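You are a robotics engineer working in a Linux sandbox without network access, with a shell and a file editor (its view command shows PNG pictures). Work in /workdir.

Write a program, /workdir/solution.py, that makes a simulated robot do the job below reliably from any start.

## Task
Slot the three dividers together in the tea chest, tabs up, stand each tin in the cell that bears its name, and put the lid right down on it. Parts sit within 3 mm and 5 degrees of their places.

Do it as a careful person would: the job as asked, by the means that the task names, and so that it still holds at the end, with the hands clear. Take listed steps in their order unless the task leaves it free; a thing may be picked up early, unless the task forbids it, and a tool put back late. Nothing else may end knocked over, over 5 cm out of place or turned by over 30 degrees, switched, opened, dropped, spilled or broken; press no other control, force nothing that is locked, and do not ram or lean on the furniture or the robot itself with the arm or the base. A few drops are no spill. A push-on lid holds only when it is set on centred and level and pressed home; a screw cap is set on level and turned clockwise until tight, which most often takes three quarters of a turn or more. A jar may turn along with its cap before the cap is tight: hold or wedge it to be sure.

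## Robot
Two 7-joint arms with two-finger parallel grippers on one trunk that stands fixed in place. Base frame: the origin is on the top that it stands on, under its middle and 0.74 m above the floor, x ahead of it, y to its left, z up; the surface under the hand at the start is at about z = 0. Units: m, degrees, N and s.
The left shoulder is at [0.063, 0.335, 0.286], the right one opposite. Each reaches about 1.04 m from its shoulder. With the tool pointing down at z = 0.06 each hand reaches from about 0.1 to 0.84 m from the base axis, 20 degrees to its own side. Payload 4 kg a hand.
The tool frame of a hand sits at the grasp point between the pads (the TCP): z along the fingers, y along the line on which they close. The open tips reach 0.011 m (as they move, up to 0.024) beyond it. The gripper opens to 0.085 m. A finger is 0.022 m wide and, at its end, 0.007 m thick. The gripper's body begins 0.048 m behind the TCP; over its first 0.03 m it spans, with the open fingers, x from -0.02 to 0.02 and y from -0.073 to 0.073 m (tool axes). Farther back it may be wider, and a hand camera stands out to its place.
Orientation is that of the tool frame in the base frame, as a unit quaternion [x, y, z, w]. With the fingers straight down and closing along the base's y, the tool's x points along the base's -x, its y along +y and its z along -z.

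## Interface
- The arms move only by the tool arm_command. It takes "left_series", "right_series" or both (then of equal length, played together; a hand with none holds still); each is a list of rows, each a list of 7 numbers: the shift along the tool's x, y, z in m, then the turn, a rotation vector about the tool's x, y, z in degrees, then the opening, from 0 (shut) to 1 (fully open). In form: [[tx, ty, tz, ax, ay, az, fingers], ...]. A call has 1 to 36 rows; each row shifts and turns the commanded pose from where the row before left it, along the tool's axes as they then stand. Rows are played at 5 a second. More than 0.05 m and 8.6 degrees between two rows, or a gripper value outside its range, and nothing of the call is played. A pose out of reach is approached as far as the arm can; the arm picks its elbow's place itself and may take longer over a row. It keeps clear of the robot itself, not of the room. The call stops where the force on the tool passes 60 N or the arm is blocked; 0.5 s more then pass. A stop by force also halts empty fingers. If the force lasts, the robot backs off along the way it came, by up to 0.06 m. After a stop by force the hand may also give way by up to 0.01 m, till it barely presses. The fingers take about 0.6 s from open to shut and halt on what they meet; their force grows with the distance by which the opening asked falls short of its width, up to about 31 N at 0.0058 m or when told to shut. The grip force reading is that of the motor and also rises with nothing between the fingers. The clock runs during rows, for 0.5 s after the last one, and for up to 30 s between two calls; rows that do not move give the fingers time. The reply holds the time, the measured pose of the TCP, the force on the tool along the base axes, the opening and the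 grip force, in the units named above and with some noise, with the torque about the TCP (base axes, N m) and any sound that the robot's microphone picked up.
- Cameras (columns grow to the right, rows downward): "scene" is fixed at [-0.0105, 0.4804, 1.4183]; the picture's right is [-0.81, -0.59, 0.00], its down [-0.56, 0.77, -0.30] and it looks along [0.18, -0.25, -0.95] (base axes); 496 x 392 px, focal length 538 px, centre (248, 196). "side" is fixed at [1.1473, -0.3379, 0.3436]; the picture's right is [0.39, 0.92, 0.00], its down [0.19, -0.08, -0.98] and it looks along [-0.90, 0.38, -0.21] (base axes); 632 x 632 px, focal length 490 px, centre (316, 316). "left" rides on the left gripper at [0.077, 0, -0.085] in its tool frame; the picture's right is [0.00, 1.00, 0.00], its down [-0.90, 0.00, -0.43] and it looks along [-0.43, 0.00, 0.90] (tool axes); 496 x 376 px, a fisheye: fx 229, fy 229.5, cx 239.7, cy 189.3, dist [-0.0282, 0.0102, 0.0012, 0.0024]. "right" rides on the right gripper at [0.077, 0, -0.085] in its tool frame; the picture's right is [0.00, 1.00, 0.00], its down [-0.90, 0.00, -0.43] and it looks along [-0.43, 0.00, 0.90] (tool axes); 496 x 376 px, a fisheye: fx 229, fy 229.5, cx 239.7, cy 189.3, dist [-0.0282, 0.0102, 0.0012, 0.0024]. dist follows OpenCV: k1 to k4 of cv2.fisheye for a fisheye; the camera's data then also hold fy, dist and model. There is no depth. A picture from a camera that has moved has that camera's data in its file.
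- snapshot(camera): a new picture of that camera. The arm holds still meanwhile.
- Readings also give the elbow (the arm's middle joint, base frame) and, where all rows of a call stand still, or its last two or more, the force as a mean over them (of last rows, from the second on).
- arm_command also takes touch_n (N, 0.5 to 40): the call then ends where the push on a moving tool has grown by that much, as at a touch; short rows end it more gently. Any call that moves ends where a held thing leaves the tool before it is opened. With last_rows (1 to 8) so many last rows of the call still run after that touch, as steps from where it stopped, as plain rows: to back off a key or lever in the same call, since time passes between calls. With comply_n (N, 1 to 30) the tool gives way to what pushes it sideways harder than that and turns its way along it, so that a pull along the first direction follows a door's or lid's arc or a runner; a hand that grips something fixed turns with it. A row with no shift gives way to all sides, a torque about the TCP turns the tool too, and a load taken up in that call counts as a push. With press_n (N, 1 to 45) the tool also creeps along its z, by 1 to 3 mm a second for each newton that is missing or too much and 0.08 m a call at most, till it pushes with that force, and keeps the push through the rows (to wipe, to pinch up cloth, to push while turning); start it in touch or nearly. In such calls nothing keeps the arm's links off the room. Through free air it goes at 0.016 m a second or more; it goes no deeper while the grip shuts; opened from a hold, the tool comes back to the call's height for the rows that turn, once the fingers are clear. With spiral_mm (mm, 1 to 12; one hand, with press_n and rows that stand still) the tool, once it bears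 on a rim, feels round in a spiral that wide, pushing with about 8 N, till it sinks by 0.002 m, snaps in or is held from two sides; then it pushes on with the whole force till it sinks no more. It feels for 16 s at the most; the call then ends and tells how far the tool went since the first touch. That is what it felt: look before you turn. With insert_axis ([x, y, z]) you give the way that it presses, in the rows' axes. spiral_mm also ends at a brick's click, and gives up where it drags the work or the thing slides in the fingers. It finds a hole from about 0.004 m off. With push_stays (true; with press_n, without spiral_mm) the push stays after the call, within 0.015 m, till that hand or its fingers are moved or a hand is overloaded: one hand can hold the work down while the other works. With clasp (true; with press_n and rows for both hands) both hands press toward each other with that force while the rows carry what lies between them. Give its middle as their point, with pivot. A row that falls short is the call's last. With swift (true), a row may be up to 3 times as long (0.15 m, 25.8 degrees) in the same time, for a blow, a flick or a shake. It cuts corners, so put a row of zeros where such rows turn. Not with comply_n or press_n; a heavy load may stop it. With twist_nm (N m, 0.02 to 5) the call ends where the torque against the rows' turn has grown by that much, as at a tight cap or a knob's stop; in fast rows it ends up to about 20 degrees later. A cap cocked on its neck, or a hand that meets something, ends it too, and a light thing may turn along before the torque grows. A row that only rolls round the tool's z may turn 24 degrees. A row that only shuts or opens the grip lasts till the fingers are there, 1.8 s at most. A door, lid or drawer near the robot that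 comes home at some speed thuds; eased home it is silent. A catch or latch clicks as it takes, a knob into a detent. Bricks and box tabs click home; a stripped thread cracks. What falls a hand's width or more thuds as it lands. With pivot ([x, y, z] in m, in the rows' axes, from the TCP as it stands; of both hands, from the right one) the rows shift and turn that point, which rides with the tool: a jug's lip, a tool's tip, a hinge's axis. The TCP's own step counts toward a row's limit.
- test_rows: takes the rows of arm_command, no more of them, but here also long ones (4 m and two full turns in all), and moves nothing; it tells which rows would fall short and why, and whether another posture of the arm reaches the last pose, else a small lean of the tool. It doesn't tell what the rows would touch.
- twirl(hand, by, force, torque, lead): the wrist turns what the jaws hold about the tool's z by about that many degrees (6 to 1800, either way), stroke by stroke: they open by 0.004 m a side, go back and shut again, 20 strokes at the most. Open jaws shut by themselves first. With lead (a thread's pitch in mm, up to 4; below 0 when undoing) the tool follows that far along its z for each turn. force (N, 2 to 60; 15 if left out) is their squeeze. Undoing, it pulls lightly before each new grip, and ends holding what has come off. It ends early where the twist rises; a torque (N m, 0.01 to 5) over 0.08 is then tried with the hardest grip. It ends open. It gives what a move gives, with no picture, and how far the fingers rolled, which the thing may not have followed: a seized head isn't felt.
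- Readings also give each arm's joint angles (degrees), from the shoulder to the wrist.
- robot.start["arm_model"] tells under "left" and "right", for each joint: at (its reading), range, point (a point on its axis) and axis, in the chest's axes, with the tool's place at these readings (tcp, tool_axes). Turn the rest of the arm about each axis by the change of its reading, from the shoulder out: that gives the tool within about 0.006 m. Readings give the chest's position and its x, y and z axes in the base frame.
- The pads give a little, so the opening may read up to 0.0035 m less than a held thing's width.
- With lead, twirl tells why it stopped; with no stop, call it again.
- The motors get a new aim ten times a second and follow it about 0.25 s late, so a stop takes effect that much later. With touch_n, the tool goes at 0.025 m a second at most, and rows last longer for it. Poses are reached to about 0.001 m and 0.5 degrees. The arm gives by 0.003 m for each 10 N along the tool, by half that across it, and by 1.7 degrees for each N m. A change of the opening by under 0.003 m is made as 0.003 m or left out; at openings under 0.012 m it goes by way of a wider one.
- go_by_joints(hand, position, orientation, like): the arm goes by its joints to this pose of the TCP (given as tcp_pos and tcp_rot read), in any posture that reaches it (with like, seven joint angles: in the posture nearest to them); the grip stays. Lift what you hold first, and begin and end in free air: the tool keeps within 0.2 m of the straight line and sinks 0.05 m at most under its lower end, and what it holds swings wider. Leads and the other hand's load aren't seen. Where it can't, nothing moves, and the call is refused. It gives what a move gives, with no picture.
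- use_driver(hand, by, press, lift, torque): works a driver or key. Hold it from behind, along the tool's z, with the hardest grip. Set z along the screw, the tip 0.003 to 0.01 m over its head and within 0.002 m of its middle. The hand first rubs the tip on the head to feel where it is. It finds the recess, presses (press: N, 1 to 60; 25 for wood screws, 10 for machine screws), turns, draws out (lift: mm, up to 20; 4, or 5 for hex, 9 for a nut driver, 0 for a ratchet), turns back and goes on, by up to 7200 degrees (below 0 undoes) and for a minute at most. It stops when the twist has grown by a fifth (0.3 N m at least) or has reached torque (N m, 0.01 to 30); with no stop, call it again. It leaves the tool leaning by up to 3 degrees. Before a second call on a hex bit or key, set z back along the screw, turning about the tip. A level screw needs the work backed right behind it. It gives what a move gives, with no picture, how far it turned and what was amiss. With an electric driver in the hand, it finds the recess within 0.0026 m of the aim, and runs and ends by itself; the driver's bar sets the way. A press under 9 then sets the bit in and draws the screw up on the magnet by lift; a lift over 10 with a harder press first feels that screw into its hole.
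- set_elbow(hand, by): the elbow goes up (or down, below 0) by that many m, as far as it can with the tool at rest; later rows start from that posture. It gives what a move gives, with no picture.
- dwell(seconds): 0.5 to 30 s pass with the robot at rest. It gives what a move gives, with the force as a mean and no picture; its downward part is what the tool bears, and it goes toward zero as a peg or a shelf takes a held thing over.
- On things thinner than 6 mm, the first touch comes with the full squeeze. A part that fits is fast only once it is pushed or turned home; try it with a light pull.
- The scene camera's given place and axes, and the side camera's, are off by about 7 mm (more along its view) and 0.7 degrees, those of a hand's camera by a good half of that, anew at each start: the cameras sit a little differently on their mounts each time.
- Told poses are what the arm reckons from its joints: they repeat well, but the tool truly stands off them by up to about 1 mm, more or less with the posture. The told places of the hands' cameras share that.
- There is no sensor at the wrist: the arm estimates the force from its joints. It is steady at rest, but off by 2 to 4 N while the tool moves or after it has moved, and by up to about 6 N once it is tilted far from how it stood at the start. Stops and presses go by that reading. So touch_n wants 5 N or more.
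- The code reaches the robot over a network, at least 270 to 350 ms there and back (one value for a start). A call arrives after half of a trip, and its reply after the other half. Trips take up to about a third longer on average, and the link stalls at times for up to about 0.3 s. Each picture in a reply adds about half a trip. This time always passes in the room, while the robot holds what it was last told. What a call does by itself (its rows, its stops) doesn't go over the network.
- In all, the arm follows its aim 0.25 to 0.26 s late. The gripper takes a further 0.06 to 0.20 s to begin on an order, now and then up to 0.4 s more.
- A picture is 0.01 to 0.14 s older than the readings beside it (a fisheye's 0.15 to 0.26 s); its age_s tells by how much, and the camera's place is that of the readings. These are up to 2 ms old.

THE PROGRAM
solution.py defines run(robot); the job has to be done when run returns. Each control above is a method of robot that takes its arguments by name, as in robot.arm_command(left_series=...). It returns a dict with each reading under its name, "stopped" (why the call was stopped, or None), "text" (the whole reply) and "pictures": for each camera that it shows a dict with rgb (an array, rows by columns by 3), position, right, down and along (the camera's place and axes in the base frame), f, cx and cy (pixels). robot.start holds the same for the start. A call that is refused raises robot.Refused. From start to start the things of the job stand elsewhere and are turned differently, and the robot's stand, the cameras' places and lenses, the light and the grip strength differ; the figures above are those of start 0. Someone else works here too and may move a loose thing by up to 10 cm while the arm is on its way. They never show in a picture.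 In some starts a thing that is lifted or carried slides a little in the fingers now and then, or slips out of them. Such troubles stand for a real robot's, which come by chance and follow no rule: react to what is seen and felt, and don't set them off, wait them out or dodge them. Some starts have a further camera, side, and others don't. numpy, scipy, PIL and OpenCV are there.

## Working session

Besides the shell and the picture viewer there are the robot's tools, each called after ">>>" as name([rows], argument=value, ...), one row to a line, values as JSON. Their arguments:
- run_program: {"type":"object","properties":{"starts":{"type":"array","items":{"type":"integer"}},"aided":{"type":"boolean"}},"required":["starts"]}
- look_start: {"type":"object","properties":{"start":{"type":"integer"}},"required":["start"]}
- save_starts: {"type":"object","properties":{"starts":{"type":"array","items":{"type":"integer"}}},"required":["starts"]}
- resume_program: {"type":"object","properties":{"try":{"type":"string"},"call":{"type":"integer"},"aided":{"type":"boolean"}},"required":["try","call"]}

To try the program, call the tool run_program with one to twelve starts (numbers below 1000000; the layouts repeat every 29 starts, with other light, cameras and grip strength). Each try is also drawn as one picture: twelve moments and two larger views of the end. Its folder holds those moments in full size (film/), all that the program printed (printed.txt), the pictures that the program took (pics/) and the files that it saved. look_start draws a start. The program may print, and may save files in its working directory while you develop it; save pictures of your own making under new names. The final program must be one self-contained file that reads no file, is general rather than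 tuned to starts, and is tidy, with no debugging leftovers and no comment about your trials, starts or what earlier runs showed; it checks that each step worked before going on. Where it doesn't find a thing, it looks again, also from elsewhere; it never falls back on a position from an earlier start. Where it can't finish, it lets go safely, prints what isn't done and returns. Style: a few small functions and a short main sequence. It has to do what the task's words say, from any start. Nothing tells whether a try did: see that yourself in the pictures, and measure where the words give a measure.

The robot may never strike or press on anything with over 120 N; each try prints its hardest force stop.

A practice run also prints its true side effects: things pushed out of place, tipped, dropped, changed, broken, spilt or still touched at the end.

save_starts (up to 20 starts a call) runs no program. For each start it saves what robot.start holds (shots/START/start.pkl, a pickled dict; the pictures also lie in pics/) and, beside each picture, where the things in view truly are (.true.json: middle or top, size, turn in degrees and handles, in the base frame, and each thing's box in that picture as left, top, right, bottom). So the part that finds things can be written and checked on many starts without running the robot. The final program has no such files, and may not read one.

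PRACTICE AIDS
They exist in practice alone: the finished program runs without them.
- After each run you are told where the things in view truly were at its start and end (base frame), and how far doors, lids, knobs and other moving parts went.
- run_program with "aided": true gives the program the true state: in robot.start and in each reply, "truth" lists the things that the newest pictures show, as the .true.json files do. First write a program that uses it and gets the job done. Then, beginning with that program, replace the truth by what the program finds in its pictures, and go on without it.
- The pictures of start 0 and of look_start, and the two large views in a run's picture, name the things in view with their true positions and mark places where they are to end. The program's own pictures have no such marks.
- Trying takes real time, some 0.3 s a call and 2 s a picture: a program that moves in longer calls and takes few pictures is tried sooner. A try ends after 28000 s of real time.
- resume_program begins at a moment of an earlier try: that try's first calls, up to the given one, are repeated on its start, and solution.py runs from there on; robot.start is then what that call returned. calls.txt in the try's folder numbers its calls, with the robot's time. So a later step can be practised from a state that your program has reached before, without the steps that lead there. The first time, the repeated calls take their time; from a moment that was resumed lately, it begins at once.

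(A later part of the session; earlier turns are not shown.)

```bash
cd /workdir; ls -d --time-style=full-iso -l runs/0[012]*; grep -l -i -E "trouble|error|!!" runs/*/printed.txt
```

```text
drwxr-xr-x 3 agent agent 4096 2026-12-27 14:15:27.348999254 +0000 runs/002_start1
drwxr-xr-x 4 agent agent 4096 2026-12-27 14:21:12.232983765 +0000 runs/004_start0
drwxr-xr-x 4 agent agent 4096 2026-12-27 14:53:24.568896986 +0000 runs/005_start13
drwxr-xr-x 4 agent agent 4096 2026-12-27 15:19:18.196827214 +0000 runs/006_start5
drwxr-xr-x 3 agent agent 4096 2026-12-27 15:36:17.396781443 +0000 runs/007_start5
drwxr-xr-x 4 agent agent 4096 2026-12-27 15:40:05.012771221 +0000 runs/008_start5
drwxr-xr-x 4 agent agent 4096 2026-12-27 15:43:02.868763234 +0000 runs/009_start29
drwxr-xr-x 4 agent agent 4096 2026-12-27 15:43:04.012763183 +0000 runs/009_start31
drwxr-xr-x 4 agent agent 4096 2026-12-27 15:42:29.396764737 +0000 runs/009_start32
drwxr-xr-x 4 agent agent 4096 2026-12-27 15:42:31.136764659 +0000 runs/009_start37
drwxr-xr-x 4 agent agent 4096 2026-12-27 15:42:30.316764696 +0000 runs/009_start38
drwxr-xr-x 4 agent agent 4096 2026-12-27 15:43:34.636761807 +0000 runs/009_start40
drwxr-xr-x 4 agent agent 4096 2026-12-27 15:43:37.260761690 +0000 runs/009_start41
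drwxr-xr-x 4 agent agent 4096 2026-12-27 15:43:00.556763338 +0000 runs/009_start43
drwxr-xr-x 4 agent agent 4096 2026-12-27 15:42:30.732764677 +0000 runs/009_start45
drwxr-xr-x 4 agent agent 4096 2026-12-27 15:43:36.116761741 +0000 runs/009_start50
drwxr-xr-x 4 agent agent 4096 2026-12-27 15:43:36.332761731 +0000 runs/009_start55
drwxr-xr-x 4 agent agent 4096 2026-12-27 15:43:03.996763183 +0000 runs/009_start56
runs/006_start5/printed.txt
runs/008_start5/printed.txt
```

```bash
cd /workdir; ls; wc -l src/*.py; cat dev/build.sh; cat src/a_geometry.py src/b_things.py
```

```text
dev
pics
runs
shots
solution.py
src
start0
   74 src/a_geometry.py
  181 src/b_things.py
  221 src/c_sight.py
  233 src/d_arms.py
   82 src/e_bench.py
  120 src/f_job.py
   64 src/z_debug.py
  975 total
#!/bin/sh
cd /workdir
if [ "$1" = final ]; then cat src/[a-y]_*.py > solution.py; else cat src/[a-z]_*.py > solution.py; fi
python -c "import ast;ast.parse(open('solution.py').read())" && wc -l solution.py
"""Slot the dividers into the tea chest, stand the tins in their cells and put the lid on.

Lengths are in mm and angles in degrees; a pose is a 4 x 4 matrix. Every thing is a few painted
boxes. It is found by its colours and then measured by fitting its edges to a hand's picture.
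"""
from itertools import product

import cv2
import numpy as np
from numpy.linalg import inv, norm
from scipy.spatial.transform import Rotation


class Trouble(Exception):
    """A step did not work."""


# ---------------------------------------------------------------- poses

def pose(shift=(0, 0, 0), turn=(0, 0, 0)):
    matrix = np.eye(4)
    matrix[:3, :3] = Rotation.from_rotvec(np.array(turn, float), degrees=True).as_matrix()
    matrix[:3, 3] = shift
    return matrix


def upright(x=0, y=0, z=0, yaw=0):
    return pose((x, y, z), (0, 0, yaw))


def raised(place, by):
    return upright(z=by) @ place


def levelled(place):
    """The pose set flat on the table."""
    return upright(*place[:2, 3], 0, np.degrees(np.arctan2(place[1, 0], place[0, 0])))


def pointing_down(x, y, z, yaw, lean=0):
    """A tool pose; the camera stands out toward yaw, and the wrist leans that way."""
    return upright(x, y, z, yaw) @ pose(turn=(180, 0, 0)) @ pose(turn=(0, -lean, 0))


def step(start, end):
    """Shift and turn from one pose to another, in the axes of the first."""
    change = inv(start) @ end
    return np.r_[change[:3, 3], Rotation.from_matrix(change[:3, :3]).as_rotvec(degrees=True)]


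def near(start, end, mm, degrees):
    change = step(start, end)
    return norm(change[:3]) <= mm and norm(change[3:]) <= degrees


def carry(place, points):
    """The points as placed by a pose, or by each of several poses."""
    if place.ndim == 3:
        return points @ place[:, :3, :3].transpose(0, 2, 1) + place[:, None, :3, 3]
    return points @ place[:3, :3].T + place[:3, 3]


def unit(vectors):
    return vectors / (norm(vectors, axis=-1, keepdims=True) + 1e-12)


def dot(a, b):
    return (a * b).sum(-1)


def wrap(angle):
    return (angle + 180) % 360 - 180


# ---------------------------------------------------------------- the things

# Linear RGB, as a share of the table's. Nothing is measured against a surface that is "vague".
PAINTS = {
    "table": (1, 1, 1), "vague": (0.1, 0.1, 0.1),
    "walnut": (0.20, 0.09, 0.06), "oak": (0.40, 0.21, 0.11), "maple": (1.0, 0.78, 0.45),
    "mint": (0.10, 0.38, 0.13), "assam": (0.80, 0.07, 0.07), "earl grey": (0.08, 0.21, 0.66),
    "lemon": (0.95, 0.70, 0.09), "rooibos": (1.05, 0.30, 0.06), "breakfast": (0.06, 0.06, 0.08),
}
PAINT = {name: number for number, name in enumerate(PAINTS)}
COLOURS = np.array(list(PAINTS.values()))

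TIP = 24                               # how far the fingers reach beyond the TCP
FLOOR, LEDGE, RIM = 10, 46, 54         # heights in the chest: floor, outer wall and lining
GROOVES = (-57.5, 15.5)                # where the two cross dividers stand
CELLS = {"lemon": (-80, 30.5, 34), "rooibos": (-21, 30.5, 62), "breakfast": (59, 30.5, 76),
         "mint": (-80, -30.5, 34), "assam": (-21, -30.5, 62), "earl grey": (59, -30.5, 76)}


def mirrored(boxes):
    """Boxes (x0, x1, y0, y1, z0, z1, paint) and their mirror images in x and y."""
    return list(dict.fromkeys((*sorted((i * b[0], i * b[1])), *sorted((j * b[2], j * b[3])), *b[4:])
                              for b in boxes for i in (1, -1) for j in (1, -1)))


def ring(outer, inner, bottom, top, paint):
    return mirrored([(-outer[0], outer[0], inner[1], outer[1], bottom, top, paint),
                     (inner[0], outer[0], -outer[1], outer[1], bottom, top, paint)])


def between_slots(half_length, slots):
    ends = [-half_length, *(x + side for x in slots for side in (-3.5, 3.5)), half_length]
    return list(zip(ends[::2], ends[1::2]))


def chest_boxes():
    lining = [(a, b, *y, FLOOR, RIM, "maple") for a, b in between_slots(104, GROOVES)
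              for y in ((58.5, 62.5), (-62.5, -58.5))]
    labels = [(x - length / 2 - 2, x + length / 2 + 2, y - 27, y + 27, FLOOR, FLOOR + 0.3, name)
              for name, (x, y, length) in CELLS.items()]
    return ([(-111, 111, -69.5, 69.5, 0, FLOOR, "walnut")] + lining + labels
            + ring((111, 69.5), (104, 62.5), 0, LEDGE, "walnut")
            + mirrored([(100, 104, 3.5, 62.5, FLOOR, RIM, "maple")]))


def divider_boxes(half_length, slots_below, slots_above, tabs, half_tab):
    spans = [(*x, 0, 20, "maple") for x in between_slots(half_length, slots_below)]
    spans += [(*x, 20, 40, "maple") for x in between_slots(half_length, slots_above)]
    for x in tabs:
        flat = half_tab - 6
        spans += [(x - flat, x + flat, 40, 58, "maple"),
                  (x - half_tab, x - flat, 40, 58, "vague"), (x + flat, x + half_tab, 40, 58, "vague")]
    return [(a, b, -2.5, 2.5, *rest) for a, b, *rest in spans]


def stand_boxes():
    rails = [(-55, 55, y + 3.3, y + 9.8, 6, 22, "oak") for y in (-45, 0, 45)]
    return mirrored([(-55, 55, -65, 65, 0, 6, "oak")] + rails)


def lid_boxes():
    return (ring((111, 69.5), (95, 53.3), 29, 35, "walnut") + ring((111, 69.5), (106, 64.5), 0, 29, "walnut")
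            + [(-16, 16, -69.5, 69.5, 29, 35, "walnut"), (-13, 13, -13, 13, 35, 56, "vague")])


def tin_boxes(name):
    half = CELLS[name][2] / 2
    return [(-half, half, -25, 25, 0, 46, name), (-8, 8, -8, 8, 46, 62, "vague")]


def gripper_boxes(opening):
    inner = opening / 2
    tip = np.sqrt(57 ** 2 - (inner - 6) ** 2) - 33
    return mirrored([(-11, 11, inner, inner + 8, tip - 38, tip, "vague"),
                     (-13, 13, inner, inner + 14, tip - 38, tip - 16, "vague"),
                     (-15, 15, inner, inner + 32, tip - 60, tip - 34, "vague"),
                     (-20, 20, inner / 2 + 3, 73, -78, tip - 52, "vague"),
                     (-20, 20, -73, 73, -78, -50, "vague")])


class Thing:
    """Boxes at a pose; a thing that rests in or on a holder moves with it."""

    def __init__(self, name, boxes, rounding=0.7, symmetric=True):
        self.name, self.rounding, self.known_edges = name, rounding, {}
        self.flips = (0, 180) if symmetric else (0,)
        corners = np.array([box[:6] for box in boxes], float)
        self.low, self.high = corners[:, 0::2], corners[:, 1::2]
        self.paint = np.array([PAINT[box[6]] for box in boxes])
        self.holder = self.local = None

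    @property
    def pose(self):
        if self.holder is None:
            return self.local
        return None if self.holder.pose is None else self.holder.pose @ self.local

    def put(self, place, holder=None):
        self.holder = holder
        self.local = place if holder is None else inv(holder.pose) @ place

    def edges(self, spacing):
        """Points along the boxes' edges, each with the normals of the two faces that meet there."""
        if spacing not in self.known_edges:
            found, axes = [], np.eye(3)
            for (low, high), axis, i, j in product(zip(self.low, self.high), range(3), (1, -1), (1, -1)):
                middle, half = (low + high) / 2, (high - low) / 2
                count = int(2 * half[axis] / spacing + 0.5)
                first, second = i * axes[axis - 1], j * axes[axis - 2]
                for along in (np.arange(count) * 2 + 1) / max(count, 1) - 1:
                    found.append((middle + half * (first + second + along * axes[axis]), first, second))
            self.known_edges[spacing] = np.array(found).transpose(1, 0, 2)
        return self.known_edges[spacing]

    def hit(self, origin, rays):
        """Range, paint and upward share of the surface that each ray meets first."""
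        place = inv(self.pose)
        start, slopes = carry(place, origin), 1 / (rays @ place[:3, :3].T + 1e-12)
        reach, paint, top = np.full(len(rays), np.inf), np.zeros(len(rays), int), np.ones(len(rays), bool)
        which = np.arange(len(rays))
        for low, high in (self.low.min(0)[None], self.high.max(0)[None]), (self.low, self.high):
            a, b = (low - start) * slopes[which, None], (high - start) * slopes[which, None]
            enter = np.minimum(a, b)
            met = np.where((enter.max(2) <= np.maximum(a, b).min(2)) & (enter.max(2) > 0), enter.max(2), np.inf)
            rows = np.nonzero(np.isfinite(met.min(1)))[0]
            which, box = which[rows], met[rows].argmin(1)
        reach[which], paint[which], top[which] = met[rows, box], self.paint[box], enter[rows, box].argmax(1) == 2
        return reach, paint, top

    def gap(self, points):
        """Least distance of the points from the thing."""
        own = carry(inv(self.pose), points)[:, None]
        return norm(np.maximum(np.maximum(self.low - own, own - self.high), 0), axis=2).min()


class Part(Thing):
    """A thing that goes into the chest or onto it.

    home: its pose there. stages: the heights above home at which it is looked at on the way down.
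    play: how far off it may be (mm). width: what the fingers close on. grips: tool poses on it.
    """

    def __init__(self, name, boxes, home, stages, play, width, grips, **looks):
        super().__init__(name, boxes, **looks)
        self.home, self.stages, self.play, self.width, self.grips = home, stages, play, width, np.array(grips)


def grips_at(spots, height, yaws, leans):
    """Tool poses with the fingers around a spot and their lowest corner at that height."""
    return [pointing_down(x, 0, height + 11 * abs(np.sin(np.radians(lean))) + 7 * np.cos(np.radians(lean)), yaw, lean)
            @ pose((0, 0, 7 - TIP)) for x, yaw, lean in product(spots, yaws, leans)]


def make_parts():
    """The parts in the order in which they go in: slots that open upward have to be there first."""
    def divider(name, boxes, home, spots, **looks):
        return Part(name + " divider", boxes, home, (47, 31), 0.3, 5, grips_at(spots, 30, (0, 180), (0, 12, -12)), **looks)

    def knob(height):
        return grips_at([0], height + 2, range(0, 360, 15), (0, 10, -10, 20, -20, 30, -30, 38, -38))

    return [divider("twin tab", divider_boxes(62, [], [0], [-30, 30], 15), upright(GROOVES[0], 0, FLOOR, 90), (-28, 28)),
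            divider("long", divider_boxes(103.5, GROOVES[:1], GROOVES[1:], [-21], 20), upright(z=FLOOR), [-17], symmetric=False),
            divider("middle tab", divider_boxes(62, [0], [], [0], 20), upright(GROOVES[1], 0, FLOOR, 90), (-21, 21)),
            *(Part(name + " tin", tin_boxes(name), upright(x, y, FLOOR), (64,), 0.9, 16, knob(46), rounding=2.5)
              for name, (x, y, _) in CELLS.items()),
            Part("lid", lid_boxes(), upright(z=LEDGE), (14,), 0.5, 26, knob(35))]


def gripper(opening, tool):
    fingers = Thing("gripper", gripper_boxes(opening))
    fingers.put(tool)
    return fingers


def first_hit(things, origin, rays):
    hits = np.array([thing.hit(origin, rays) for thing in things], float)
    reach, paint, top = hits[hits[:, 0].argmin(0), :, np.arange(len(rays))].T
    return reach, paint.astype(int), top > 0
```

```bash
cd /workdir; cat src/c_sight.py src/d_arms.py
```

```text
# ---------------------------------------------------------------- sight

CAMERA_IN_TOOL = pose((77, 0, -85), (0, -25.41, 0)) @ pose(turn=(0, 0, 90))


class Picture:
    """A picture in linear light with the table white, and the camera that took it."""

    def __init__(self, shot, hand=None):
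        self.told = pose(1000 * np.asarray(shot["position"]))
        self.told[:3, :3] = Rotation.from_matrix(np.transpose([shot["right"], shot["down"], shot["along"]])).as_matrix()
        self.focal = np.array([shot["f"], shot.get("fy", shot["f"])])
        self.centre, self.dist = np.array([shot["cx"], shot["cy"]]), shot.get("dist")
        light = ((np.asarray(shot["rgb"], np.float32)[..., :3] / 255 + 0.055) / 1.055) ** 2.4
        grey = light.min(2)
        low, high = np.percentile(grey, (70, 90))
        self.light = light / light[(grey >= low) & (grey <= high)].mean(0)
        self.hand, self.fingers = hand, []
        if hand:
            self.tool = self.told @ inv(CAMERA_IN_TOOL)
            self.fingers = [gripper(hand.width, self.tool), gripper(hand.other.width, hand.other.pose)]

    @property
    def camera(self):
        return self.told @ self.hand.mount if self.hand else self.told

    def radius(self, angle):
        if self.dist is None:
            return np.tan(np.minimum(angle, 1.5))
        return angle * np.polyval([*self.dist[::-1], 1], angle ** 2)

    def project(self, points, camera=None):
        seen = carry(inv(self.camera if camera is None else camera), points)
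        angle = np.arctan2(norm(seen[..., :2], axis=-1), seen[..., 2])
        return unit(seen[..., :2]) * self.radius(angle)[..., None] * self.focal + self.centre

    def rays(self, pixels):
        flat, angles = (pixels - self.centre) / self.focal, np.linspace(0, 1.4, 1000)
        angle = np.interp(norm(flat, axis=-1), self.radius(angles), angles)[:, None]
        return np.hstack([unit(flat) * np.sin(angle), np.cos(angle)]) @ self.camera[:3, :3].T

    def shows(self, pixels):
        inside = ((pixels > 4) & (pixels < np.array(self.light.shape[1::-1]) - 5)).all(-1)
        return inside if self.dist is None else inside & (norm(pixels - self.centre, axis=-1) < 232)

    def clearness(self, points):
        """How well the points show: large, from above and not behind a gripper."""
        eye = self.camera[:3, 3]
        worth = self.shows(self.project(points)) * unit(points - eye)[..., 2] ** 4 * self.focal[0] / norm(points - eye, axis=-1)
        for fingers in self.fingers:
            worth[worth > 0] *= np.isinf(fingers.hit(eye, points[worth > 0] - eye)[0])
        return worth

    def sample(self, pixels):
        flat = pixels.reshape(len(pixels), -1, 2).astype(np.float32)
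        return cv2.remap(self.light, flat, None, cv2.INTER_CUBIC).clip(0).reshape(*pixels.shape[:-1], 3)


def outline(picture, group, others, spacing=4):
    """Where the group's edges should show: points, the way across them and the change of colour."""
    eye, points, lines = picture.camera[:3, 3], [], []
    for thing in group:
        corner, first, second = thing.edges(spacing)
        line = np.cross(first, second)
        across = unit(np.cross(line, corner - carry(inv(thing.pose), eye)))
        across *= np.sign(dot(across, first + second))[:, None]
        against_background = dot(across, first) * dot(across, second) > 0
        bulge = np.where(against_background[:, None], across, unit(first + second))
        rounding = thing.rounding * (abs(corner[:, 2:] - FLOOR) > 0.5)
        points.append(carry(thing.pose, corner + rounding * (bulge - first - second)))
        lines.append(carry(thing.pose, corner + line) - carry(thing.pose, corner))
        points[-1] = np.stack([points[-1], carry(thing.pose, corner)])
    (points, corners), lines = np.hstack(points), np.vstack(lines)
    pixels, distance = picture.project(corners), norm(corners - eye, axis=1)
    tangent = picture.project(corners + lines) - pixels
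    everything = group + others + picture.fingers
    keep = picture.shows(pixels) & (norm(tangent, axis=1) * distance > 0.3 * picture.focal[0])
    keep[keep] = first_hit(everything, eye, unit(corners[keep] - eye))[0] > distance[keep] - 0.5
    points, pixels, normal = points[keep], pixels[keep], unit(tangent[keep])[:, ::-1] * (1, -1)
    beside = pixels + np.array([-2.5, -0.3, 0.3, 2.5])[:, None, None] * normal
    _, paint, top = first_hit(everything, eye, picture.rays(beside.reshape(-1, 2)))
    tone = np.sqrt(COLOURS[paint] * np.where(top, 1, 0.5)[:, None]).reshape(4, -1, 3)
    change = tone[2] - tone[1]
    keep = ((paint.reshape(4, -1) != PAINT["vague"]).all(0) & (norm(change, axis=1) > 0.15)
            & (tone[0] == tone[1]).all(1) & (tone[2] == tone[3]).all(1))
    return points[keep], normal[keep], unit(change[keep])


def find_edges(picture, points, normal, change, reach):
    """The edge of the right colours within reach of each point: its pixel, and whether there is one."""
    offsets = np.arange(-reach - 1.25, reach + 1.3, 0.25)
    pixels, tangent = picture.project(points), normal[:, ::-1] * (1, -1)
    light = picture.sample(pixels[:, None, None] + offsets[:, None, None] * normal[:, None, None]
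                           + np.arange(-2, 3)[:, None] * tangent[:, None, None]).mean(2)
    rise, offsets = light[:, 8:] - light[:, :-8], offsets[4:-4]
    tone = np.sqrt((light[:, 8:] + light[:, :-8]).mean(1, keepdims=True) / 2 + 0.01)
    slope = dot(rise / tone, change[:, None])
    before, peak, after = slope[:, :-2], slope[:, 1:-1], slope[:, 2:]
    merit = (peak >= before) * (peak > after) * (peak > 0.07) * np.sqrt(abs(peak)) / (1 + (offsets[1:-1] / reach) ** 2)
    best = np.arange(len(points)), merit.argmax(1)
    before, peak, after = before[best], peak[best], after[best]
    offset = offsets[1:-1][best[1]] + 0.125 * (before - after) / np.minimum(before - 2 * peak + after, -1e-9)
    return pixels + offset[:, None] * normal, merit[best] > 0


def fit(pictures, group, others, give, about=None, calibrate=False, reaches=(5, 3, 2)):
    """Move group[0] onto the edges seen, by about `give` (mm, degrees) in the axes of `about`.

    With calibrate the camera's place on the hand is found too. Returns the share of edges that match.
    """
    thing, hand = group[0], pictures[0].hand
    first, mount = thing.pose, hand.mount if hand else None
    about = first if about is None else about
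    give = np.r_[give, [5, 5, 5, 0.6, 0.6, 0.6] if calibrate else np.zeros(6)]
    free, change = np.nonzero(give)[0], np.zeros(12)

    def moved(change):
        return about @ pose(change[:3], change[3:6]) @ inv(about)

    def misses(change):
        shifted, fix = moved(change), pose(change[6:9], change[9:])
        return np.concatenate([dot(picture.project(carry(shifted, points), camera @ fix) - pixels, normal)
                               for picture, camera, points, pixels, normal in matches])

    cameras = [picture.camera for picture in pictures]
    for reach in reaches:
        matches, expected = [], 0
        for picture, camera in zip(pictures, cameras):
            points, normal, colours = outline(picture, group, others)
            expected += len(points)
            if len(points):
                pixels, seen = find_edges(picture, points, normal, colours, reach)
                matches.append((picture, camera, carry(inv(moved(change)), points[seen]), pixels[seen], normal[seen]))
        if expected < 20:
            return 0.0
        for _ in range(6):
            miss = misses(change)
            slopes = np.transpose([(misses(change + 0.01 * np.eye(12)[i]) - miss) / 0.01 for i in free])
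            weighted = slopes.T / (0.4 ** 2 * (1 + (4 * miss / reach) ** 2))
            change[free] -= np.linalg.solve(weighted @ slopes + np.diag(give[free] ** -2.0),
                                            weighted @ miss + change[free] / give[free] ** 2)
        thing.put(moved(change) @ first, thing.holder)
        if calibrate:
            hand.mount = mount @ pose(change[6:9], change[9:])
    return (abs(misses(change)) < 0.8).sum() / expected


def search(picture, group, others, span, turns, about=None):
    """Move group[0] to where its edges show best: by up to span and one of the turns, in the plane of `about`."""
    thing, first = group[0], group[0].pose
    about = first if about is None else about
    steps = np.arange(-span, span + 1, 2.5)
    shifts = np.array(list(product(steps, steps))) @ about[:3, :2].T
    best = -np.inf, first
    for turn in turns:
        thing.put(about @ upright(yaw=turn) @ inv(about) @ first, thing.holder)
        points, normal, change = outline(picture, group, others, spacing=thing.high.max() / 10)
        if len(points) > 10:
            pixels = picture.project(points + shifts[:, None])
            rise = np.sqrt(picture.sample(pixels + 2.5 * normal)) - np.sqrt(picture.sample(pixels - 2.5 * normal))
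            score = (np.clip(dot(rise, change) / 0.3, -0.3, 1) * picture.shows(pixels)).sum(1) / (len(points) + 10)
            if score.max() > best[0]:
                best = score.max(), pose(shifts[score.argmax()]) @ thing.pose
    thing.put(best[1], thing.holder)


def likeness(light, paint):
    """How much each pixel looks like the paint, in any shade and with some glare."""
    seen, own = np.log(light + 0.02), np.log(COLOURS[paint] + 0.02)
    shade = (seen - own).mean(-1)
    off, hue = seen - own - shade[..., None], own - own.mean()
    along = dot(off, unit(hue))
    return np.exp(-0.5 * ((shade / 0.6) ** 2 + (along / (0.12 + 0.3 * norm(hue))) ** 2
                          + (dot(off, off) - along ** 2) / (0.08 + 0.06 * norm(hue)) ** 2))


GRID = 4
TABLE = np.stack(np.meshgrid(np.arange(-100, 760, GRID), np.arange(-820, 820, GRID), [0.0], indexing="ij"), -1)[:, :, 0]


def paint_map(pictures, paint, height):
    """How much each spot of the table, at that height, looks like the paint in the pictures."""
    total, weights = 0, 1e-3
    for picture in pictures:
        points = TABLE + (0, 0, height)
        weight = picture.clearness(points)
        total, weights = total + weight * likeness(picture.sample(picture.project(points)), paint), weights + weight
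    return (total / weights).astype(np.float32)


def likely_places(pictures, group, others, count=3):
    """Poses on the table where the group's colours show as from above, the best first, with scores."""
    thing = group[0]
    thing.put(np.eye(4))
    steps = np.arange(-36, 37) * GRID
    below = np.array(list(product(steps, steps, [0.0]))) - (0, 0, 1e6)
    reach, paint, _ = first_hit(group, np.array([0, 0, 1e6]), unit(below))
    height, paint = (1e6 - reach).reshape(73, 73), paint.reshape(73, 73)
    body = np.isfinite(height).astype(np.uint8)
    around = cv2.dilate(body, np.ones((9, 9))) - cv2.dilate(body, np.ones((3, 3)))
    paints = [p for p in np.unique(paint[body > 0]) if p != PAINT["vague"]]
    maps = [paint_map(pictures, p, np.median(height[paint == p])) for p in paints]
    scores, yaws = [], np.arange(0, 360 // len(thing.flips), 6)
    for yaw in yaws:
        spin = cv2.getRotationMatrix2D((36, 36), float(yaw), 1)
        masks = [np.float32((paint == p) / (paint == p).sum() - around / around.sum()) for p in paints]
        scores.append(np.mean([cv2.filter2D(seen, -1, cv2.warpAffine(mask, spin, (73, 73)), borderType=cv2.BORDER_CONSTANT)
                               for seen, mask in zip(maps, masks)], axis=0))
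    score, yaw = np.max(scores, axis=0), yaws[np.argmax(scores, axis=0)]
    for other in others:
        own = carry(inv(other.pose), TABLE)[..., :2]
        score[((own > other.low.min(0)[:2] - 8) & (own < other.high.max(0)[:2] + 8)).all(-1)] = -1
    places = []
    for _ in range(count):
        spot = np.unravel_index(score.argmax(), score.shape)
        places.append((upright(*TABLE[spot], yaw[spot]), score[spot]))
        score[norm(TABLE - TABLE[spot], axis=-1) < 50] = -1
    thing.put(None)
    return places


# ---------------------------------------------------------------- the arms

UPPER_ARM, FOREARM, WRIST = 420.8, 314.3, 309.5    # the wrist lies that far behind the TCP
CLEAR = 100                                        # above everything that stands on the table
# Balls (x, y, z, radius) that cover the hand and its camera, and rods (end, end, radius) that cover the trunk.
BALLS = np.array([(0, 0, -5, 30), (0, 42, -55, 28), (0, -42, -55, 28), (80, 0, -93, 30), (0, 0, -95, 44),
                  *((0, 0, z, 48) for z in (-150, -205, -260, -310))], float)
TRUNK = [((0, 0, 0), (0, 0, 10), 60), ((-110, 0, 105), (45, 0, 105), 36), ((0, 0, 130), (-100, 0, 580), 30)]


def gap_to_rods(points, radii, rods):
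    """For each set of balls, its least distance from the rods."""
    starts, ends, thick = (np.array(column, float) for column in zip(*rods))
    offsets, spans = points[..., None, :] - starts, ends - starts
    along = np.clip(dot(offsets, spans) / (dot(spans, spans) + 1e-9), 0, 1)
    return ((norm(offsets - along[..., None] * spans, axis=-1) - thick).min(-1) - radii).min(-1)


def eased(rows):
    """Shares of a way that needs so many rows at full pace, with a gentle start and end."""
    count = int(rows) + 3
    pace = np.minimum(np.minimum(np.arange(count) + 0.5, np.arange(count)[::-1] + 0.5) / 2, 1)
    return np.cumsum(pace) / pace.sum()


def line(start, goal, pace=30):
    change = step(start, goal)
    return [start @ pose(share * change[:3], share * change[3:])
            for share in eased(max(norm(change[:3]) / pace, norm(change[3:]) / min(pace / 2, 7)))]


class Hand:
    def __init__(self, robot, side):
        self.robot, self.side, self.reading = robot, side, robot.start
        foot = np.multiply(robot.start["arm_model"][side]["point"][0], (1, 1, 0))
        self.shoulder = 1000 * (foot + robot.start["chest position"])
        self.sign = np.sign(self.shoulder[1])
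        self.rest = pointing_down(400, 500 * self.sign, 270, 25 * self.sign)
        self.pose, self.opening, self.mount = self.told(), 85, np.eye(4)
        self.other = self.load = None

    def read(self, name):
        return np.array(self.reading[f"{self.side}_{name}"])

    @property
    def width(self):
        return 1000 * self.read("width")

    def told(self):
        return pose(1000 * self.read("tcp_pos"), Rotation.from_quat(self.read("tcp_rot")).as_rotvec(degrees=True))

    def posture(self, tools):
        """Elbow, wrist and joint angles for each tool pose, with the elbow on top."""
        def corner(a, b, opposite):
            return np.arccos(np.clip((a * a + b * b - opposite ** 2) / (2 * a * b), -1, 1))

        wrist = tools[:, :3, 3] - WRIST * tools[:, :3, 2]
        (x, y, z), far = (wrist - self.shoulder).T, norm(wrist - self.shoulder, axis=1)
        heading, tilt = np.arctan2(y, x), np.arccos(z / far) - corner(UPPER_ARM, far, FOREARM)
        bend = np.pi - corner(UPPER_ARM, FOREARM, far)
        elbow = self.shoulder + Rotation.from_euler("ZY", np.c_[heading, tilt]).apply([0, 0, UPPER_ARM])
        forearm = Rotation.from_euler("ZY", np.c_[heading, tilt + bend])
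        twist, nod, roll = (forearm.inv() * Rotation.from_matrix(tools[:, :3, :3])).as_euler("ZYZ").T
        angles = np.c_[-self.sign * heading, tilt, 0 * tilt, bend, self.sign * twist, nod, self.sign * (roll - np.pi)]
        return elbow, wrist, wrap(np.degrees(angles))

    def rods(self):
        """Rods that cover this arm as it stands; the first is its pillar."""
        elbow, balls = 1000 * self.read("elbow"), carry(self.pose, BALLS[:, :3])
        return [(self.shoulder * (1, 1, 0), self.shoulder, 48), (self.shoulder, elbow, 55), (elbow, balls[-1], 50),
                *zip(balls, balls, BALLS[:, 3])]

    def room(self, tools, load=None):
        """How much room each tool pose leaves the joints, the arm and a load (points): 0 is none, 1 is plenty."""
        elbow, wrist, angles = self.posture(tools)
        far, balls = norm(wrist - self.shoulder, axis=1), carry(tools, BALLS[:, :3])
        links = np.stack([self.shoulder + share * (elbow - self.shoulder) for share in (0.5, 0.75, 1)]
                         + [elbow + share * (wrist - elbow) for share in (0.33, 0.66)], 1)
        beside = TRUNK + self.other.rods()
        around = beside + self.rods()[:1]
        rooms = [(far - 243) / 25, (734 - far) / 40, (115 - abs(angles[:, 4])) / 30, (angles[:, 5] - 8) / 10,
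                 (115 - angles[:, 5]) / 10, (172 - abs(angles[:, 6])) / 40, (wrist[:, 0] + 100) / 50,
                 (gap_to_rods(balls, BALLS[:, 3], around) - 5) / 35, (gap_to_rods(links, 50, beside) - 10) / 60,
                 (gap_to_rods(balls, BALLS[:, 3], self.other.rods()[1:]) - 20) / 50,
                 ((balls[:, 3:, 2] - BALLS[3:, 3]).min(1) - 50) / (CLEAR - 50)]
        if load is not None:
            rooms.append(gap_to_rods(carry(tools, load), 0, around) / 20)
        return np.min(rooms, axis=0).clip(max=1)

    def polar(self, tool):
        """A tool pose as the wrist's range and heading, the TCP's height, and the hand's yaw from there and tilt."""
        x, y, _ = tool[:3, 3] - WRIST * tool[:3, 2] - self.shoulder
        heading, yaw = np.degrees(np.arctan2([y, tool[0, 1]], [x, -tool[1, 1]]))
        return np.r_[np.hypot(x, y), heading, tool[2, 3], wrap(yaw - heading), step(pointing_down(0, 0, 0, yaw), tool)[3:]]

    def arc(self, start, goal, bulge, shares):
        """Tool poses on a swing about the shoulder, on which the wrist never winds up."""
        tools, first, last = [], self.polar(start), self.polar(goal)
        for share in shares:
            far, heading, height, yaw, *tilt = first + share * (last - first)
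            tool = pointing_down(0, 0, height, heading + yaw) @ pose(turn=tilt)
            outward = upright(yaw=heading)[:2, 0] * (far + bulge * np.sin(np.pi * share))
            tool[:2, 3] = self.shoulder[:2] + outward + WRIST * tool[:2, 2]
            tools.append(tool)
        return np.array(tools)

    def way(self, start, goal, load=None):
        """The room on the best way over everything from start to goal, and its (start, goal, bulge)."""
        points = np.array([(0, 0, TIP + 6)]) if load is None else load
        ends = [raised(end, max(0, CLEAR - carry(end, points)[:, 2].min())) for end in (start, goal)]
        best = -np.inf, None
        for bulge in (0, 60, -60, 130, 200):
            rooms = self.room(self.arc(*ends, bulge, np.linspace(0, 1, 17)), load)
            room = rooms[1:-1].min()
            if room > best[0]:
                best = room, (*ends, bulge)
            if room >= rooms[[0, -1]].min():
                break
        return best

    def follow(self, tools, **options):
        """Play rows through the poses. Returns whether the last one was reached."""
        for first in range(0, len(tools), 36):
            batch, before = [self.pose, *tools[first:first + 36]], self.told()
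            rows = [[*map(float, step(a, b) / (1000, 1000, 1000, 1, 1, 1)), self.opening / 85]
                    for a, b in zip(batch, batch[1:])]
            self.reading = self.robot.arm_command(**{self.side + "_series": rows}, **options)
            reached = self.pose @ inv(before) @ self.told()
            if self.reading["stopped"] or not near(reached, batch[-1], 6, 2.5):
                self.pose = reached
                return False
            self.pose = batch[-1]
        return True

    def move(self, goal, pace=30, **options):
        return self.follow(line(self.pose, goal, pace) + [goal], **options)

    def lift(self, by):
        return self.move(raised(self.pose, by), pace=12)

    def set_opening(self, opening):
        self.opening = opening
        self.follow([self.pose] * 2)

    def jump(self, goal):
        self.reading = self.robot.go_by_joints(
            hand=self.side, position=(goal[:3, 3] / 1000).tolist(), like=self.posture(goal[None])[2][0].tolist(),
            orientation=Rotation.from_matrix(goal[:3, :3]).as_quat().tolist())
        self.pose = self.told()

    def load_points(self):
        return None if self.load is None else carry(self.load.local, self.load.edges(25)[0])

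    def travel(self, goal):
        """Go up, over everything and down to the goal."""
        room, (start, end, bulge) = self.way(self.pose, goal, self.load_points())
        trial = self.arc(start, end, bulge, np.linspace(0, 1, 21))
        steps = np.array([step(a, b) for a, b in zip(trial, trial[1:])])
        rows = 20 * max(norm(steps[:, :3], axis=1).max() / 40, norm(steps[:, 3:], axis=1).max() / 7.5)
        tools = [] if near(self.pose, start, 0.1, 1) else line(self.pose, start, 15)
        tools += list(self.arc(start, end, bulge, eased(rows)))
        tools += [] if near(end, goal, 0.1, 1) else line(end, goal, 15)
        if room < -0.2 or not self.follow(tools + [goal]):
            raise Trouble(f"the {self.side} hand did not get through")

    def park(self):
        if not near(self.pose, self.rest, 8, 3):
            self.opening = 0 if self.load else 85
            try:
                self.travel(self.rest)
            except Trouble:
                self.lift(max(0, 200 - self.pose[2, 3]))
                self.jump(self.rest)

    def look(self):
        picture = Picture(self.robot.snapshot(camera=self.side)["pictures"][self.side], self)
        self.pose = picture.tool
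        return picture


def best_option(options, hopes, merit):
    """The option of the greatest merit; hopes are upper bounds of the merits, which have to be above 0."""
    best, most = None, 0
    for i in np.argsort(-np.asarray(hopes), kind="stable"):
        if hopes[i] <= most + 0.01:
            break
        value = min(hopes[i], merit(*options[i]))
        if value > most:
            best, most = options[i], value
    if best is None:
        raise Trouble("there is no room for the hands")
    return best


def finger_room(tool, opening, things):
    points = gripper(opening, tool).edges(5)[0]
    points = carry(tool, points[points[:, 2] > -15])
    return min([1.0] + [(thing.gap(points) - 0.5) / 4 for thing in things
                        if norm(thing.pose[:2, 3] - tool[:2, 3]) < 80 + norm(thing.high.max(0)[:2])])


def choose_grip(hands, part, goals, others):
    """The hand, the grip and the goal with the most room for taking the part there; upright hands are preferred."""
    options, hopes = [], []
    ease = 1 - np.degrees(np.arccos(-(part.pose @ part.grips)[:, 2, 2].clip(-1, 1))) / 100
    for hand, goal in product(hands, goals):
        rooms = [hand.room(raised(place @ part.grips, up)) for place in (part.pose, goal) for up in (0, CLEAR)]
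        options += [(hand, grip, goal, share) for grip, share in zip(part.grips, ease)]
        hopes += list(np.min(rooms, axis=0) * ease)

    def merit(hand, grip, goal, share):
        start, end, load = part.pose @ grip, goal @ grip, carry(inv(grip), part.edges(25)[0])
        return share * min(finger_room(start, part.width + 16, others), finger_room(end, part.width + 8, others),
                           hand.way(hand.pose, start)[0], hand.way(start, end, load)[0])

    return best_option(options, hopes, merit)[:3]


def choose_view(hand, target, bearings, distance, slope):
    """A tool pose from which the hand sees the target; bearings maps the sides to look from to their worth."""
    options, worths = [], []
    for (bearing, worth), turn, lean in product(bearings.items(), range(0, 360, 20), (0, 15, 30)):
        eye = carry(upright(*target, bearing) @ pose(turn=(0, -slope, 0)), np.array([distance, 0, 0]))
        tool = upright(yaw=bearing) @ pose(turn=(0, lean, 0)) @ pointing_down(0, 0, 0, turn)
        tool[:3, 3] = eye - carry(tool, CAMERA_IN_TOOL[:3, 3])
        sight = unit(carry(inv(tool @ CAMERA_IN_TOOL), np.array(target)))
        if -0.5 < sight[1] < -0.05 and sight[2] > 0.8:
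            options.append((tool, worth * sight[2]))
            worths.append(worth * sight[2])
    hopes = hand.room(np.array([tool for tool, _ in options])) * worths
    return best_option(options, hopes, lambda tool, worth: worth * hand.way(hand.pose, tool)[0])[0]
```

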